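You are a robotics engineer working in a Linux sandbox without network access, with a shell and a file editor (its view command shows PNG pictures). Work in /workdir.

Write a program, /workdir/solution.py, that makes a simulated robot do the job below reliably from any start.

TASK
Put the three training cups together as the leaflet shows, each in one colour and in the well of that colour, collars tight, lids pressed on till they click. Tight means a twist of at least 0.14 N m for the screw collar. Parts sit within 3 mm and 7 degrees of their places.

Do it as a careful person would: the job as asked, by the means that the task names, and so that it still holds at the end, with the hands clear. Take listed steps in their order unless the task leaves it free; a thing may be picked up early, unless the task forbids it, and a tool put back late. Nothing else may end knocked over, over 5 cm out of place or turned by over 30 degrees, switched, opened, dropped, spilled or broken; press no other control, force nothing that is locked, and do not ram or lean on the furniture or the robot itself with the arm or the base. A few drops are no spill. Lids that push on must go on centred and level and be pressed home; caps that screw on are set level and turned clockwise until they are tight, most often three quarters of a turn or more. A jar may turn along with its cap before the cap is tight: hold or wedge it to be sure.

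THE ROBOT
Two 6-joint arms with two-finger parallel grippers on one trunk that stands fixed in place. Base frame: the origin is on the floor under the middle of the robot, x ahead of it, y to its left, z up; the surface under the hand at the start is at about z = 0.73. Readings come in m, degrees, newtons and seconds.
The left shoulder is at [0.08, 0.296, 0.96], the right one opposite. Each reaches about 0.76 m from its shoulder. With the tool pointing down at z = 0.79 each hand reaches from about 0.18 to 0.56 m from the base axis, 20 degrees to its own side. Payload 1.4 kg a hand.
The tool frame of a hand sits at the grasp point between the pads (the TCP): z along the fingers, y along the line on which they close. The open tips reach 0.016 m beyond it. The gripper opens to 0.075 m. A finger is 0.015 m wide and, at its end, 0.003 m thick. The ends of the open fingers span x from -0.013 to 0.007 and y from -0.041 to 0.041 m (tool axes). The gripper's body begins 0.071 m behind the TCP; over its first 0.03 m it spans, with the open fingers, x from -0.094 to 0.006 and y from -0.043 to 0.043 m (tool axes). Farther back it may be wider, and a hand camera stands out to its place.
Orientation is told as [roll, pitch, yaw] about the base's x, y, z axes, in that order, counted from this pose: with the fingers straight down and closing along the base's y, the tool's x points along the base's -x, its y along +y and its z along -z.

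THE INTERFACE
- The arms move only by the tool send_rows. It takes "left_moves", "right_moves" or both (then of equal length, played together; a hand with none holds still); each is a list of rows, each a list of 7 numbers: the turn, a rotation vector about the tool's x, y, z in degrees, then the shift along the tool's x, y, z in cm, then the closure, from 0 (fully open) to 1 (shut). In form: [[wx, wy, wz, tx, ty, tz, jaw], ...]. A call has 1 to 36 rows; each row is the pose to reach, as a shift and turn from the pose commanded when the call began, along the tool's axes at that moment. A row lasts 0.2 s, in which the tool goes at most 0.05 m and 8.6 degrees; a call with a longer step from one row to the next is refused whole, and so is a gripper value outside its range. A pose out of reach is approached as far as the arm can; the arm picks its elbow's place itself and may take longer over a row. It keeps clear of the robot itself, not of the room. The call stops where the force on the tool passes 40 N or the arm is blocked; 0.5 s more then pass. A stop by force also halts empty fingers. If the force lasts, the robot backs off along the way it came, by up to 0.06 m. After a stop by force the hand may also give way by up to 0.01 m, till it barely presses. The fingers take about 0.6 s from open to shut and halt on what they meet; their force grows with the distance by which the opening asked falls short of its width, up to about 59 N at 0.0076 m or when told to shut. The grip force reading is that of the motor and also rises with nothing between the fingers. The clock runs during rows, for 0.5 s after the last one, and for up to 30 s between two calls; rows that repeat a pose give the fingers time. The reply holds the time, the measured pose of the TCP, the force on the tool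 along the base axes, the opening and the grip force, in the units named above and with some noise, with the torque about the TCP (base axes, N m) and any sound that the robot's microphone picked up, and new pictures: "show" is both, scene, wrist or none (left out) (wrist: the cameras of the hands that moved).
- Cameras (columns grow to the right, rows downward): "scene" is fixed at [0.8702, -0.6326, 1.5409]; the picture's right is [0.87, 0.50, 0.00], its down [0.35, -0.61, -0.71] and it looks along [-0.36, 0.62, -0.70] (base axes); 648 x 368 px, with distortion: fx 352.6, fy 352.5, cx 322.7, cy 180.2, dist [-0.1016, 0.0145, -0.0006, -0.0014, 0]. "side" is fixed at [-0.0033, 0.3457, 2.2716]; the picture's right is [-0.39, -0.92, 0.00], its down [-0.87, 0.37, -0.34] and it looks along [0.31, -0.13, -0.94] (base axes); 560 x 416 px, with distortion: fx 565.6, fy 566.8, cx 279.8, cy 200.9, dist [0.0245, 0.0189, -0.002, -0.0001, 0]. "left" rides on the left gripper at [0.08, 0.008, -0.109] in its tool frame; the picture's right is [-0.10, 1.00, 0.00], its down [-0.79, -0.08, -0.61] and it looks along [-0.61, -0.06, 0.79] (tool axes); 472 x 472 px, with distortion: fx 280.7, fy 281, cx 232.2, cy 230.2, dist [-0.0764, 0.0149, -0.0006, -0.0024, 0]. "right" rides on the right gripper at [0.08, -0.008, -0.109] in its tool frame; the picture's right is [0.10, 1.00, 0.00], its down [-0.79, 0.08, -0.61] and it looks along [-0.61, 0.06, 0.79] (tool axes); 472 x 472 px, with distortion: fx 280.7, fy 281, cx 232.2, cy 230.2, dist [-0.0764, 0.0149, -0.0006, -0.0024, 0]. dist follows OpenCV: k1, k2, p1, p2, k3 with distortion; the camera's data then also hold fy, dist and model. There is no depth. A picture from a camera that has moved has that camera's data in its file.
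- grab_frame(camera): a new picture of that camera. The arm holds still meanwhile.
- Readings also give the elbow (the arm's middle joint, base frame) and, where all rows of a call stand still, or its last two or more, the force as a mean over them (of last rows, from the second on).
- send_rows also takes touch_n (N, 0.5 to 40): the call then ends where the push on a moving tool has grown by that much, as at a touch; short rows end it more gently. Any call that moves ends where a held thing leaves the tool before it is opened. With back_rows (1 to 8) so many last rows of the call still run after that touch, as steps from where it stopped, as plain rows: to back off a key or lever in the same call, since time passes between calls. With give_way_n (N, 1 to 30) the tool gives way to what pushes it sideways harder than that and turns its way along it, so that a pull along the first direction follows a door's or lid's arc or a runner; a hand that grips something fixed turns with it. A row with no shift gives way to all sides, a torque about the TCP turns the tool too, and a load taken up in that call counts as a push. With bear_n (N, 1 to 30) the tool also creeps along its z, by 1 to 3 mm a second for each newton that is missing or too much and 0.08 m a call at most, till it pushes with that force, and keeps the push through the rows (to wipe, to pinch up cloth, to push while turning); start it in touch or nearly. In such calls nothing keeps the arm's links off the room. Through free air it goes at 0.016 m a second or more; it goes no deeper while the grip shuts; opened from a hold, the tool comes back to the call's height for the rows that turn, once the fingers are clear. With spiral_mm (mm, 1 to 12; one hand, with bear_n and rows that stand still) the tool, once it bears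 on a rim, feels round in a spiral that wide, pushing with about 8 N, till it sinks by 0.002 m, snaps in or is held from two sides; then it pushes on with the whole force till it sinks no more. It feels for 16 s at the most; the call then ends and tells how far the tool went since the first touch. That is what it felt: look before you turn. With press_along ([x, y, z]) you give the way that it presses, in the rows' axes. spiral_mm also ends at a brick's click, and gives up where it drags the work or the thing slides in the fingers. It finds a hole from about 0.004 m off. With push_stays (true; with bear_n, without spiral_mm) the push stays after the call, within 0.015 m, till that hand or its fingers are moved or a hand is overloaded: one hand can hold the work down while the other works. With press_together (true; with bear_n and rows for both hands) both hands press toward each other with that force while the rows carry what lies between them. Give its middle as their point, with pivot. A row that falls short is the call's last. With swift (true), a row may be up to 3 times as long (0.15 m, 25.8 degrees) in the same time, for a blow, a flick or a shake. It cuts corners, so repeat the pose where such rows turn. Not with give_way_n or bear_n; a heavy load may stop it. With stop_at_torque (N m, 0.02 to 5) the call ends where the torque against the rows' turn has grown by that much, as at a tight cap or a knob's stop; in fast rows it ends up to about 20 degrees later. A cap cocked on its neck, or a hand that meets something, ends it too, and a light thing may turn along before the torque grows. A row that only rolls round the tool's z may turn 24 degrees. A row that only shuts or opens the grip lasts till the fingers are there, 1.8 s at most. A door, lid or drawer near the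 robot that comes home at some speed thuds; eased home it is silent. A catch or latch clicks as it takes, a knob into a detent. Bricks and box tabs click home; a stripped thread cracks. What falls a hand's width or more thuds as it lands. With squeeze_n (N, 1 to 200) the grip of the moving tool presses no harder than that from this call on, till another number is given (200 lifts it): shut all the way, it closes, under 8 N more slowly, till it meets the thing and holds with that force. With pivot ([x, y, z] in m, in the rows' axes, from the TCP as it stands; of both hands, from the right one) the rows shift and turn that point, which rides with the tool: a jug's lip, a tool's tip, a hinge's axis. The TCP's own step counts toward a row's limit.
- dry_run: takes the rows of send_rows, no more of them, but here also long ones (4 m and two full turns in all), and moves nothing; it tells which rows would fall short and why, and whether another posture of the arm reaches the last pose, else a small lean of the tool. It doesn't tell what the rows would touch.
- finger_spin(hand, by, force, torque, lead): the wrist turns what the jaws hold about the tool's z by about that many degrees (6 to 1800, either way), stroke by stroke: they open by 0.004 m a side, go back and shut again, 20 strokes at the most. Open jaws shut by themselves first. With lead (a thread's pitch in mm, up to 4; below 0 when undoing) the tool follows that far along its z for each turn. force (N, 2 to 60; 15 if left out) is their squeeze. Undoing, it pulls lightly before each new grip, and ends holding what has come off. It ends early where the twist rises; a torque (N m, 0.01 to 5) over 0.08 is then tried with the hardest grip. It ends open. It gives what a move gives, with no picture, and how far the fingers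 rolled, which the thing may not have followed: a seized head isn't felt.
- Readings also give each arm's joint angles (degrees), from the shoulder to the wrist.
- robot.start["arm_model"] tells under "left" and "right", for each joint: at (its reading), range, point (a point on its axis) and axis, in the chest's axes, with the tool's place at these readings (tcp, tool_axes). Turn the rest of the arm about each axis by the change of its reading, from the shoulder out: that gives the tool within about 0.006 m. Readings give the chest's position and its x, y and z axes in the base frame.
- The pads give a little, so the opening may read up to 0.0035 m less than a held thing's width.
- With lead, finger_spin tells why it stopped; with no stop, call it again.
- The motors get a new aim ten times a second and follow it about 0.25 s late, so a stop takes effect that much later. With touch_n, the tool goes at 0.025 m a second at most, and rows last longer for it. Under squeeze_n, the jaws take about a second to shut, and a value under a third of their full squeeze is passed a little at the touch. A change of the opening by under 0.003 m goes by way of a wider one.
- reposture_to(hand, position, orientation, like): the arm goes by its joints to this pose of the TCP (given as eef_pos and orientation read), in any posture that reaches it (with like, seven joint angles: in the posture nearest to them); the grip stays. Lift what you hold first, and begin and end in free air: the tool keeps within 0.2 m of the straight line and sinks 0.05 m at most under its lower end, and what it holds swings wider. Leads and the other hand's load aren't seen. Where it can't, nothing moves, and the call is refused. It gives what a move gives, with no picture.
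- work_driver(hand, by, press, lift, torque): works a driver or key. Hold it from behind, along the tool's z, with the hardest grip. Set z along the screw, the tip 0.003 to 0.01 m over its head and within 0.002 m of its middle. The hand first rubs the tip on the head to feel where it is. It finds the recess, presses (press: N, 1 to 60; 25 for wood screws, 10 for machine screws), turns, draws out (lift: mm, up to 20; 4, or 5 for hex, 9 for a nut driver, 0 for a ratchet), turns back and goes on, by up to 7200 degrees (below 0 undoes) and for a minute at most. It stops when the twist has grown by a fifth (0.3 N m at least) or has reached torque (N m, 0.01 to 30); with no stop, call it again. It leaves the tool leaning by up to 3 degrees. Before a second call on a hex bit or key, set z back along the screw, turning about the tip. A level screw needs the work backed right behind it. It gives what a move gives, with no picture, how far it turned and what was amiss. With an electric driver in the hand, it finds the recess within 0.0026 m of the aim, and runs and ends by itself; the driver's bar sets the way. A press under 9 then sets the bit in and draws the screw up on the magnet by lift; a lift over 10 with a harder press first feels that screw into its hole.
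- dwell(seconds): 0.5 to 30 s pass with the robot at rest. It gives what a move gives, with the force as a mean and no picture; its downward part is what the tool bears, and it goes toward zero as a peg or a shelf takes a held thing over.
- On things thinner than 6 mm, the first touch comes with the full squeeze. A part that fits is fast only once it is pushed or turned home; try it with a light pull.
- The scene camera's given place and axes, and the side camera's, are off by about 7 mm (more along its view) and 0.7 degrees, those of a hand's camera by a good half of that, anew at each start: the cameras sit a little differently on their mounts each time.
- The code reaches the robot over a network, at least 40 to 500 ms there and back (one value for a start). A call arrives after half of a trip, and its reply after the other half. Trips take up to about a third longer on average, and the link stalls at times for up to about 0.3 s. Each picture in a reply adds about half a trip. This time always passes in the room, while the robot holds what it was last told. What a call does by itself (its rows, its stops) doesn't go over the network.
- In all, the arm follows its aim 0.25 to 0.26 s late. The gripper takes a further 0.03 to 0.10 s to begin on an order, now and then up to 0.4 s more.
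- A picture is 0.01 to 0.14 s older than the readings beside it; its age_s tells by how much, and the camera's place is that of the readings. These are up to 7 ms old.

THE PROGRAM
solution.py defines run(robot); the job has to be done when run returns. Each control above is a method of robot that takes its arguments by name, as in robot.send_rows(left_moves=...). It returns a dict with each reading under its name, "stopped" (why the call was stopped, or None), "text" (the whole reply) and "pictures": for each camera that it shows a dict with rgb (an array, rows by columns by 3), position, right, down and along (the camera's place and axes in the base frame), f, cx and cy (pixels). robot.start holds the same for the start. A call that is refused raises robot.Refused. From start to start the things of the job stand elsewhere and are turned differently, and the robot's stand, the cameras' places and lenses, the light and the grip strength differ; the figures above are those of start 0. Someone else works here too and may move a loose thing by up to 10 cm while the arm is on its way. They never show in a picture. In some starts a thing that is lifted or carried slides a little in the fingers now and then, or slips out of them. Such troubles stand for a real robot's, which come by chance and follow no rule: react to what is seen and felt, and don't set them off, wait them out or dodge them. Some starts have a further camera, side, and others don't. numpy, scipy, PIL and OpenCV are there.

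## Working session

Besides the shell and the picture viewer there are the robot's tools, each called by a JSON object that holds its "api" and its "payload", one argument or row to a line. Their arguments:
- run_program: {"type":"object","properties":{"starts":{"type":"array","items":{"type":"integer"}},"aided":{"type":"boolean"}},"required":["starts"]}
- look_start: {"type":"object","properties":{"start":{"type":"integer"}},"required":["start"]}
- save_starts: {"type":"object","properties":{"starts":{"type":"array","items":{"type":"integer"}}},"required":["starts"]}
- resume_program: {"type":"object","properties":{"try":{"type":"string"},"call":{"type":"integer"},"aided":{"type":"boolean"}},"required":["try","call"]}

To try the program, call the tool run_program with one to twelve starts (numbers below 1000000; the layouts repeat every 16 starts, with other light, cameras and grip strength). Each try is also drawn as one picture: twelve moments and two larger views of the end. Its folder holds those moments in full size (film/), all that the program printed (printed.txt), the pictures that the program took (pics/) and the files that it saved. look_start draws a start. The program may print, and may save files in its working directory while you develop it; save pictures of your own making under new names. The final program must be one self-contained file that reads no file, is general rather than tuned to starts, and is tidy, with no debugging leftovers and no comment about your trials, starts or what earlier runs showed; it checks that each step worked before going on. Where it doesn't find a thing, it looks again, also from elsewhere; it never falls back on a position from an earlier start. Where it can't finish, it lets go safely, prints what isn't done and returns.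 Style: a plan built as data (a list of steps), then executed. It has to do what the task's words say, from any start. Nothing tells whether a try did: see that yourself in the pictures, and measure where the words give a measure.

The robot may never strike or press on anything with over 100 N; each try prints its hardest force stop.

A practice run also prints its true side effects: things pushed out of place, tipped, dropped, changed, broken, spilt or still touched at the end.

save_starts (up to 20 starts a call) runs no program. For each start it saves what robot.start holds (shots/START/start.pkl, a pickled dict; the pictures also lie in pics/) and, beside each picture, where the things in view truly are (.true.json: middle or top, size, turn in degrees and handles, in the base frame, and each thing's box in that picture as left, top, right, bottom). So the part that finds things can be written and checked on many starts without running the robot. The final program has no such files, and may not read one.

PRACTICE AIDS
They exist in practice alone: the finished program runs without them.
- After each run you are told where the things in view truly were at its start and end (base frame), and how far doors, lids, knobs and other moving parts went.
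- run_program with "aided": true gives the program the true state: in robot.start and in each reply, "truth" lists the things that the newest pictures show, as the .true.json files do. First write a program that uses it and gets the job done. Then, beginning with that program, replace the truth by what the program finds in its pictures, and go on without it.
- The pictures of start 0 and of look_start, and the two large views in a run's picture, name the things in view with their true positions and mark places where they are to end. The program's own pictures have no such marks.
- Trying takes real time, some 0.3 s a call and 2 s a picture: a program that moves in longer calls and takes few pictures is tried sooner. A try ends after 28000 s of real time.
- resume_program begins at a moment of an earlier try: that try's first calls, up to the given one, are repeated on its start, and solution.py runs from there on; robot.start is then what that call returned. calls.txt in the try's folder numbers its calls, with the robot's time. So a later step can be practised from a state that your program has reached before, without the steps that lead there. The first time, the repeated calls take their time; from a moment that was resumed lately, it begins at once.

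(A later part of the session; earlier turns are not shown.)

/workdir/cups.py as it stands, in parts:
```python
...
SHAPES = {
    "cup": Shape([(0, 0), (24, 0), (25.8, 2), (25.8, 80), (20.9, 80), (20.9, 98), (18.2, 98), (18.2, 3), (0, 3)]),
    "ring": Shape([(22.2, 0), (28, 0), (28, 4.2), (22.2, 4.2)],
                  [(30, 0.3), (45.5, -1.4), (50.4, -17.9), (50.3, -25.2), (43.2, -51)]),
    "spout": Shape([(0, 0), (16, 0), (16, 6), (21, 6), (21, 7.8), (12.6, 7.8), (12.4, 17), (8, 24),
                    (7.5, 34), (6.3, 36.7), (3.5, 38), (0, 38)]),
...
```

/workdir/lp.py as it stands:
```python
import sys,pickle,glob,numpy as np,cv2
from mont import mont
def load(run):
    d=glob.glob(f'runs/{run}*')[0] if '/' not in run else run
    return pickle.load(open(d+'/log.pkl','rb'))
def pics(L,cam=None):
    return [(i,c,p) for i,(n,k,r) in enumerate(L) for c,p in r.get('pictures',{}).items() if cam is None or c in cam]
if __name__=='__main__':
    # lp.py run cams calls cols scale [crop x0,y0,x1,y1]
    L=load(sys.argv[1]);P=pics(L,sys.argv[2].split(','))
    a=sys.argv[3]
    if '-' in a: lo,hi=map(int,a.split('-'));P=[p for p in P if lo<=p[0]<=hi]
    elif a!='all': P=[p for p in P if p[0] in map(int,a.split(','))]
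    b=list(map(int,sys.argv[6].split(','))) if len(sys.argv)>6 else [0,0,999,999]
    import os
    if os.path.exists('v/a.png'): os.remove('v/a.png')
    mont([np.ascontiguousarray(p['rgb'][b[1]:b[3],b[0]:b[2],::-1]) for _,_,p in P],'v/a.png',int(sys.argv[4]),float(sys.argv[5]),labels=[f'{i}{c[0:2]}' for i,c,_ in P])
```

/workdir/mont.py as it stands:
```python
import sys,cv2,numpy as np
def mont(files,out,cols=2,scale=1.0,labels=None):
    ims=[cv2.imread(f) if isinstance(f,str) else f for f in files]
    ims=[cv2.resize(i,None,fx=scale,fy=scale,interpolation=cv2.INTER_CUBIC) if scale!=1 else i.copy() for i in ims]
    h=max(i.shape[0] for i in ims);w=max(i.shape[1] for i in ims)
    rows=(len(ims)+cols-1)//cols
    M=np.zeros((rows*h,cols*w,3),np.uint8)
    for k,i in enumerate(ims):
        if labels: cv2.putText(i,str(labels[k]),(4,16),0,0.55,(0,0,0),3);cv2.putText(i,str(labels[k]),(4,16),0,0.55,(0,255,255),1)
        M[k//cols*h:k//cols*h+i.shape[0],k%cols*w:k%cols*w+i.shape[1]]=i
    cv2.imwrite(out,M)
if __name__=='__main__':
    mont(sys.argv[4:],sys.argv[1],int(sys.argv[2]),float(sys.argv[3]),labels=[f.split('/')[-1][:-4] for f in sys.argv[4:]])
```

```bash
        self.doubt[part.slot, :] = self.doubt[:, part.slot] = 0
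        self.doubt[part.slot, part.slot] = doubt

    def correct(self, rows, surprise):
        """Kalman update with measurements of unit variance."""
        gain = np.linalg.solve(rows @ self.doubt @ rows.T + np.eye(len(rows)), rows @ self.doubt).T
        step = gain @ surprise
        self.doubt -= gain @ rows @ self.doubt
        self.doubt = (self.doubt + self.doubt.T) / 2
        for side, slot in self.error_slot.items():
            self.errors[side] += step[slot]
        for part in self.loose():
            part.pose = nudge(part.pose, step[part.slot])

    def aim(self, view):
        view.camera = self.true_pose(view.side, view.reading) @ self.mounts[view.side]

    def relative_rows(self, view, part):
        """How the state moves the part relative to the camera."""
        rows = np.zeros((6, len(self.doubt)))
        rows[:, part.slot] = np.eye(6)
        tcp = (view.camera @ inverse(self.mounts[view.side]))[:3, 3]
        rows[:, self.error_slot[view.side]] = -lever(part.pose[:3, 3] - tcp) @ error_basis(view.side, view.reading)
        return rows

    def measurement(self, view, part, match):
        """A match as rows and surprises of unit variance, allowing for the outline's own errors."""
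        ray = match.middle - view.camera[:3, 3]
        depth, angle = (0.002, 0.15 * DEG) if part is self.holder else (0.006, 1.0 * DEG)
        floor = spread(0, 0, angle, angle)
        floor[:3, :3] = 0.0007 ** 2 * (ray @ ray) * np.eye(3) + depth ** 2 * np.outer(ray, ray)
        about = lever(match.pose[:3, 3] - match.middle)
        soften = np.eye(6) + match.information @ about @ floor @ about.T
        information, pull = np.linalg.solve(soften, match.information), np.linalg.solve(soften, match.pull)
        values, vectors = np.linalg.eigh((information + information.T) / 2)
        root, vectors = np.sqrt(values[values > 1]), vectors[:, values > 1].T
        surprise = root * (vectors @ offset(match.pose, part.pose)) + vectors @ pull / root
        return root[:, None] * vectors @ self.relative_rows(view, part), surprise

    def fuse(self, view, part, match):
        """Take a match in; if it disagrees with the estimate, the part has moved."""
        rows, surprise = self.measurement(view, part, match)
        if surprise @ np.linalg.solve(rows @ self.doubt @ rows.T + np.eye(len(rows)), surprise) > 60:
            self.put(part, match.pose, self.first_doubt(part))
            rows, surprise = self.measurement(view, part, match)
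        self.correct(rows, surprise)
        self.aim(view)
        part.seen, part.sightings, part.misses = match, part.sightings + 1, 0

    def first_doubt(self, part):
        if part is self.holder:
            return spread(0.05, 0.2 * MM, 0.05 * DEG, 20 * DEG)
        return spread(0.03, 6 * MM, 12 * DEG, 20 * DEG)

    def wander(self, view):
        """The arm's remainder error fades with the way since its last picture."""
        step = offset(view.reading, self.last_reading.get(view.side, view.reading))
        self.last_reading[view.side] = view.reading
        keep = 0.9 * math.exp(-np.linalg.norm(step[:3]) / 0.15 - np.linalg.norm(step[3:]) / 0.7)
        end = self.error_slot[view.side].stop
        rest = slice(end - 6, end)
        self.errors[view.side][-6:] *= keep
        self.doubt[rest, :] *= keep
        self.doubt[:, rest] *= keep
        self.doubt[rest, rest] += np.diag(ERROR_SIZE[-6:] ** 2) * (1 - keep ** 2)

    def share_in_view(self, view, part):
        return view.shows(carry(inverse(view.camera) @ part.pose, part.shape.cloud[::7])).mean()

    def track(self, view, part):
        """Find a known part again near its expected place."""
        rows = self.relative_rows(view, part)
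        doubt = rows @ self.doubt @ rows.T
        distance = np.linalg.norm(part.middle - view.camera[:3, 3])
        blur = math.sqrt(np.trace(doubt[:3, :3]) / 3) * view.focal / distance
        others, good = self.solids(but=part), GOOD_MATCH[part.kind]
        attempts = [(doubt + spread(1.5 * MM, 1.5 * MM, 2 * DEG, 3 * DEG),
                     [reach for reach in (24, 16, 10, 6) if reach < 4 * blur] + [4, 3, 2]),
                    (doubt + spread(10 * MM, 4 * MM, 6 * DEG, 15 * DEG), (16, 10, 6, 4, 3, 2))]
        count = 0
        for doubt, reaches in attempts:
            match = match_shape(view, part.shape, part.colour, part.pose, doubt, others, reaches)
            if match is None or match.count < 20:
                break
            if match.quality > good:
                self.fuse(view, part, match)
                return
            count = count or match.count
        if count > 50 and distance < 0.4 and self.share_in_view(view, part) > 0.7:
            part.misses += 1

    def find_holder(self, view):
        """Two coloured well floors at the right distance give the holder's pose."""
        shape = self.holder.shape
        floors = [(colour, view.on_level(pixel, BOARD_Z + shape.FLOOR)) for colour in (TEAL, YELLOW, PINK)
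                  for pixel, _ in blobs((view.colours[..., colour] > 0.5) & (view.hidden == 0), 120)[:6]]
        matches = []
        for first, a in floors:
            for second, b in floors:
                if second == first + 1 and abs(np.linalg.norm(a - b) / shape.PITCH - 1) < 0.2:
                    pose = (frame(turn((0, 0, math.atan2(b[0] - a[0], a[1] - b[1]))), (a + b) / 2)
                            @ shift(*-(shape.well(first) + shape.well(second)) / 2))
                    matches.append(match_shape(view, shape, None, pose, spread(0.02, 0.02, 4 * DEG, 6 * DEG),
                                               [], (14, 10, 7, 5, 3, 2)))
        matches = [match for match in matches if match and match.quality > GOOD_MATCH["holder"] and match.count > 120]
        if matches:
            best = max(matches, key=lambda match: match.quality)
            level = frame(turn((0, 0, heading_of(best.pose))), (*best.pose[:2, 3], BOARD_Z))
            self.put(self.holder, level, self.first_doubt(self.holder))
            self.correct(*self.measurement(view, self.holder, best))
            self.aim(view)
            self.track(view, self.holder)

    def silhouettes(self, view, solids):
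        """Mask of the pixels that the solids cover."""
        mask = np.zeros((view.height, view.width), np.uint8)
        for shape, _, pose in solids:
            points = carry(inverse(view.camera) @ pose, shape.cloud)
            pixels = np.round(view.pixels(points[points[:, 2] > 0.03])).astype(np.int32)
            if len(pixels) > 3:
                cv2.fillConvexPoly(mask, cv2.convexHull(pixels), 1)
        return cv2.dilate(mask, np.ones((5, 5), np.uint8)) > 0

    def detect(self, view, colour):
        """Explain patches of one colour that no known part accounts for."""
        kinds = ("spout",) if colour == WHITE else ("cup", "ring", "collar", "lid")
        tried = []
        while any(part.colour == colour for part in self.missing()):
            solids = [(part.shape, part.colour, part.pose) for part in self.parts
                      if part.pose is not None and part.colour in (colour, None) and not part.misses]
            unknown = self.silhouettes(view, self.solids()) | (view.hidden > 0)
            mask = self.colour_mask(view, colour) & ~self.silhouettes(view, solids[1:]) & (view.hidden == 0)
            fresh = []
            for pixel, area in blobs(mask, 80):
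                place = view.on_level(pixel, BOARD_Z + 0.02)
                distance = np.linalg.norm(place - view.camera[:3, 3])
                size = area * (distance / view.focal / MM) ** 2
                if (self.in_work_area(place) and distance < 0.55 and 200 < size < 14000
                        and all(np.linalg.norm(pixel - other) > 4 for other in tried)):
                    fresh.append(pixel)
            if not fresh or len(tried) > 8:
                return
            tried.append(fresh[0])
            self.explain(view, colour, likely_poses(view, fresh[0], mask, unknown, kinds))

    @staticmethod
    def colour_mask(view, colour):
        if colour != WHITE:
            return view.colours[..., colour] > 0.5
        grey = cv2.GaussianBlur(view.colours[..., WHITE], (0, 0), 1)
        around = cv2.morphologyEx(cv2.resize(grey, None, fx=0.25, fy=0.25, interpolation=cv2.INTER_AREA),
                                  cv2.MORPH_OPEN, cv2.getStructuringElement(cv2.MORPH_ELLIPSE, (21, 21)))
        around = cv2.resize(around, grey.shape[::-1])
        return (grey > np.maximum(0.72, around + 0.3 * (1 - around))) & (view.rgb.max(2) > 70)

    def explain(self, view, colour, guesses):
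        """Fit the best guesses to the picture and adopt the best fit."""
        fits = []
        for overlap, kind, pose in guesses[:4]:
            if overlap > max(0.35, 0.8 * guesses[0][0]):
                others = [solid for solid in self.solids() if solid[:2] != (SHAPES[kind], colour) or colour == WHITE]
                match = match_shape(view, SHAPES[kind], colour, pose, spread(15 * MM, 6 * MM, 10 * DEG, 15 * DEG),
                                    others, (8, 6, 4, 3, 2))
                if match and match.count > 30 and match.quality > GOOD_MATCH[kind] + 0.05:
                    fits.append((match.quality + 0.3 * overlap, kind, match))
        if not fits:
            return
        _, kind, match = max(fits, key=lambda fit: fit[0])
        free = [part for part in self.missing() if (part.kind, part.colour) == (kind, colour)]
        if free and self.in_work_area(match.middle):
            self.put(free[0], match.pose, self.first_doubt(free[0]))
            free[0].sightings = 0
            self.fuse(view, free[0], match)

    def observe(self, view):
        """Take in one picture: follow the known parts and search it for the missing ones."""
        view.hide_gripper(self.mounts[view.side])
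        self.wander(view)
        self.aim(view)
        for part in self.parts:
            part.seen = None
        if self.holder.pose is None:
            self.find_holder(view)
            if self.holder.seen and self.board is None:
                self.board = self.holder.pose
        for part in sorted(self.loose(), key=lambda part: -part.sightings):
            if part.seen is None and self.share_in_view(view, part) > 0.25:
                self.track(view, part)
                if part.misses >= min(2, part.sightings):
                    part.pose = None
        for colour in (TEAL, YELLOW, PINK, WHITE):
            self.detect(view, colour)

E
cat > build.sh <<'E'
cd /workdir; cat src/p*.py > cups.py
E
cat > s1.py <<'E'
import sys,time,pickle,glob
from cups import *
from lp import load
from mont import mont
KIND={'training cup':'cup','handle ring':'ring','drinking spout':'spout','screw collar':'collar','cup lid':'lid','cup holder':'holder'}
MID={'cup':.049,'ring':-.0245,'spout':.019,'collar':.0125,'lid':.0175,'holder':.0135}
def mid(p): return p.pose[:3,3]+p.pose[:3,2]*MID[p.kind]
def draw(w,v,sc=1.):
    im=cv2.resize(v.rgb.astype(np.uint8)[...,::-1],None,fx=sc,fy=sc,interpolation=cv2.INTER_CUBIC)
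    for p in w.parts:
        if p.pose is None: continue
        e=v.edges(p.shape,p.colour,p.pose,w.solids(but=p),2)
        if e is None: continue
        U=v.project(carry(p.pose,e.points))
        for u in U: cv2.circle(im,tuple(np.round(((u+.5)*sc-.5)*8).astype(int)),6,(255,0,0) if p.seen else (0,0,255),-1,cv2.LINE_AA,3)
        cv2.putText(im,p.kind[:3]+(' %.2f'%p.seen.quality if p.seen else ''),tuple((U.mean(0)*sc).astype(int)),0,.45,(0,0,0),1,cv2.LINE_AA)
    return im[:int(340*sc)]
def truths(L):
    T={}
    for n,k,r in L:
        for t in r.get('truth',[]):
            if t['name'] in KIND: T[KIND[t['name']],tuple(np.round(t['centre'],2))]=t
    return [(k[0],t) for k,t in T.items()]
def report(w,T):
    E=[];bad=[]
    for p in w.parts:
        if p.pose is None: bad.append('MISSING '+str(p));continue
        c=[t for k,t in T if k==p.kind]
        t=min(c,key=lambda t:np.linalg.norm(mid(p)-t['centre']));E.append((p,mid(p)-t['centre'],tilt_of(p.pose)/DEG-t['tilt']))
    P=np.array([mid(p) for p,_,_ in E]);Dl=np.array([e for _,e,_ in E]);ok=np.linalg.norm(Dl,axis=1)<.03
    A=np.zeros((len(P),2,3));A[:,0,0]=A[:,1,1]=1;A[:,0,2]=-P[:,1];A[:,1,2]=P[:,0]
    x=np.linalg.lstsq(A[ok].reshape(-1,3),Dl[ok,:2].ravel(),rcond=None)[0];Dl[:,:2]-=A@x
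    for (p,_,t),d in zip(E,Dl):
        if np.linalg.norm(d)>.003 or abs(t)>5: bad.append(f'{p} {np.round(d*1000,1)} t{t:.0f} n{p.sightings}')
    return 'rms',np.round(np.sqrt((Dl[ok]**2).mean(0))*1000,1),bad
if __name__=='__main__':
  for s in sys.argv[1].split(','):
    L=load('018_start'+s);T=truths(L[:16]);w=World();t0=time.time();ims=[]
    R=[(i,r,h) for i,(n,k,r) in enumerate(L[:16]) for h in SIDES if h in r.get('pictures',{})]
    for h in SIDES: w.mounts[h],q=find_mount(View(L[0][2],h))
    for i,r,h in R[2:]+R[:2]:
        v=View(r,h);w.observe(v)
        if len(sys.argv)>2: ims.append(draw(w,v))
    print(s,'%.1fs'%(time.time()-t0),*report(w,T))
    if ims: mont(ims[:12],'v/a.png',4,.9)
E
sh build.sh; export OMP_NUM_THREADS=1 OPENBLAS_NUM_THREADS=1; python3 s1.py 20 d
```

```text
20 189.1s rms [1.6 1.3 1.5] ['MISSING teal cup', 'MISSING yellow cup', 'MISSING teal lid', 'pink ring [ 32.   19.5 -13. ] t-31 n2', 'teal collar [ 1.6 -0.  -2.5] t2 n2', 'yellow lid [-4.7 -3.9  1.6] t103 n1']
```

View /workdir/v/a.png

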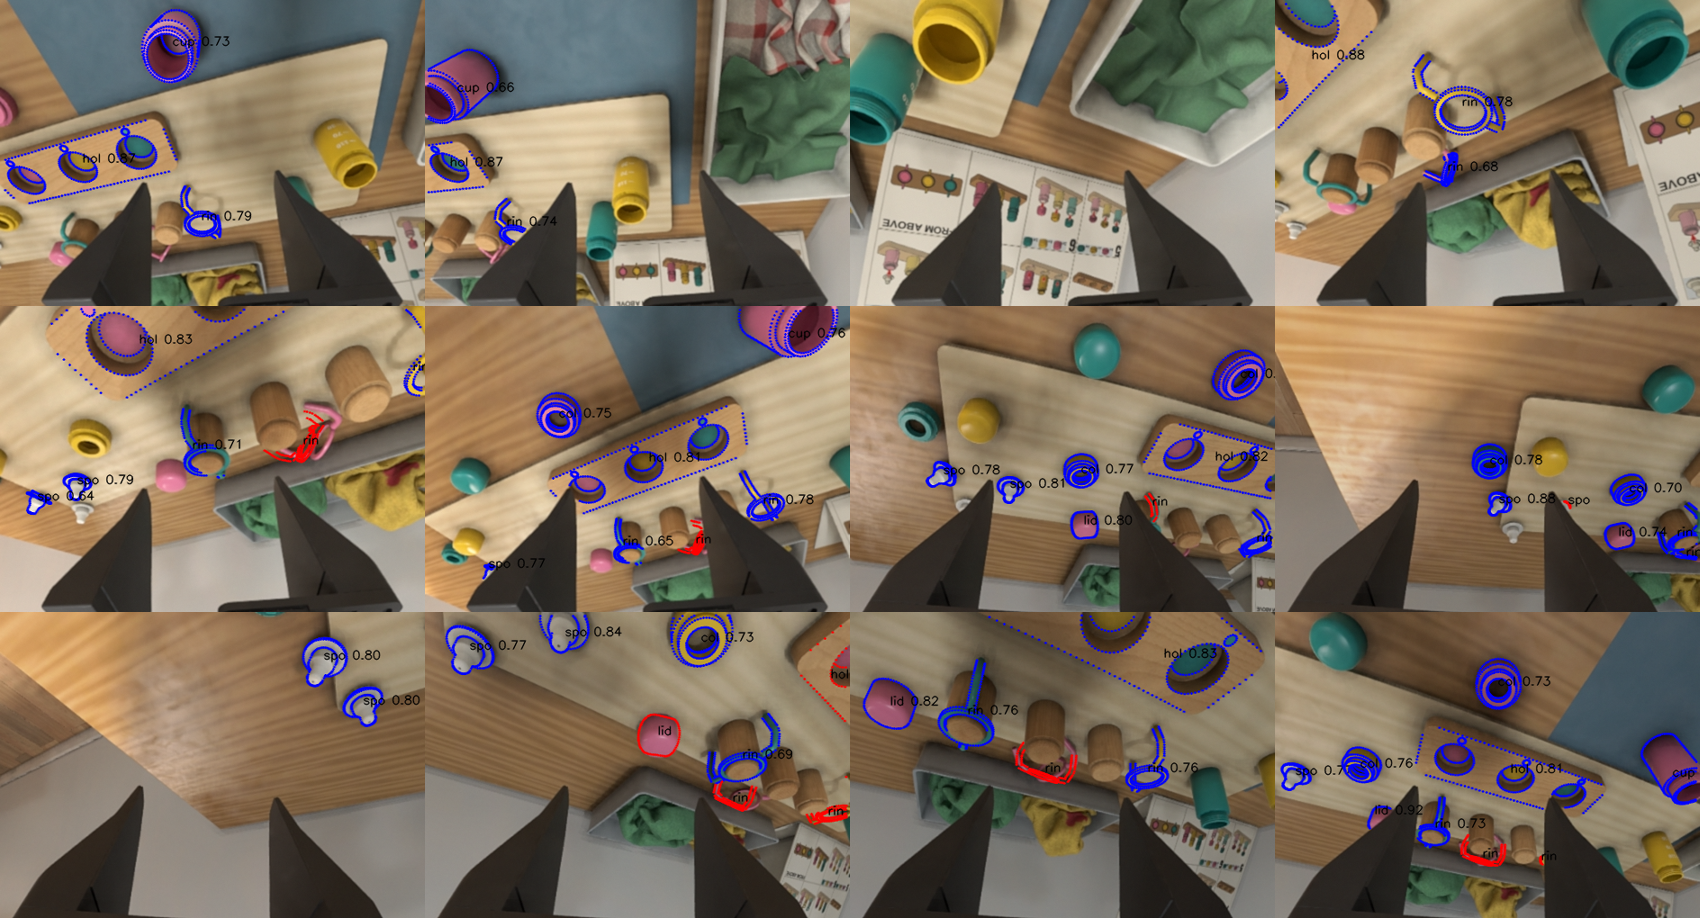

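```bash
cd /workdir; export OMP_NUM_THREADS=1 OPENBLAS_NUM_THREADS=1; python3 -m cProfile -s tottime s1.py 17 | head -25; python3 -c "
from cups import *
for k,s in SHAPES.items(): print(k,len(s.cloud),len(getattr(s,'skin',[])))"
```

```text
17 199.2s rms [1.5 2.9 2.6] ['MISSING yellow cup', 'MISSING teal lid', 'MISSING yellow lid', 'teal cup [ 4.4  9.7 -5.7] t62 n2', 'yellow ring [-0.6 -0.4  2.9] t1 n6', 'yellow collar [ 1.  -1.6  2.7] t2 n4', 'pink lid [-1.4 -2.7  3.6] t5 n3']
         5581495 function calls (5566841 primitive calls) in 200.690 seconds

   Ordered by: internal time

   ncalls  tottime  percall  cumtime  percall filename:lineno(function)
    20670  147.285    0.007  147.285    0.007 {matchTemplate}
   149925    5.741    0.000    5.741    0.000 {method 'reduce' of 'numpy.ufunc' objects}
     8858    4.062    0.000    8.397    0.001 cups.py:341(blocks)
    16806    3.586    0.000    5.182    0.000 cups.py:446(pixels)
    48664    2.912    0.000    3.277    0.000 cups.py:69(carry)
     6890    2.579    0.000   10.423    0.002 cups.py:627(stamp)
    49148    2.341    0.000    3.132    0.000 _index_tricks_impl.py:344(__getitem__)
     6078    2.029    0.000    2.848    0.000 cups.py:271(contains)
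     2031    1.968    0.001   19.878    0.010 cups.py:497(edges)
      108    1.644    0.015  165.783    1.535 cups.py:644(likely_poses)
    23742    1.624    0.000    1.624    0.000 {Rodrigues}
    19477    1.416    0.000    1.416    0.000 {undistortPointsIter}
     8380    1.127    0.000    1.127    0.000 {remap}
     8256    0.836    0.000    2.639    0.000 cups.py:45(turn_vector)
     2045    0.811    0.000    1.667    0.001 cups.py:485(profiles)
      422    0.804    0.002   28.116    0.067 cups.py:559(align)
     7360    0.757    0.000    0.757    0.000 {dilate}
    50008    0.636    0.000    0.636    0.000 _methods.py:98(_clip)
    15387    0.630    0.000    2.809    0.000 cups.py:465(on_level)
cup 2191 9852
ring 557 2464
spout 554 2091
collar 862 3676
lid 1128 4639
peg 1035 4656
holder 2112 0
```

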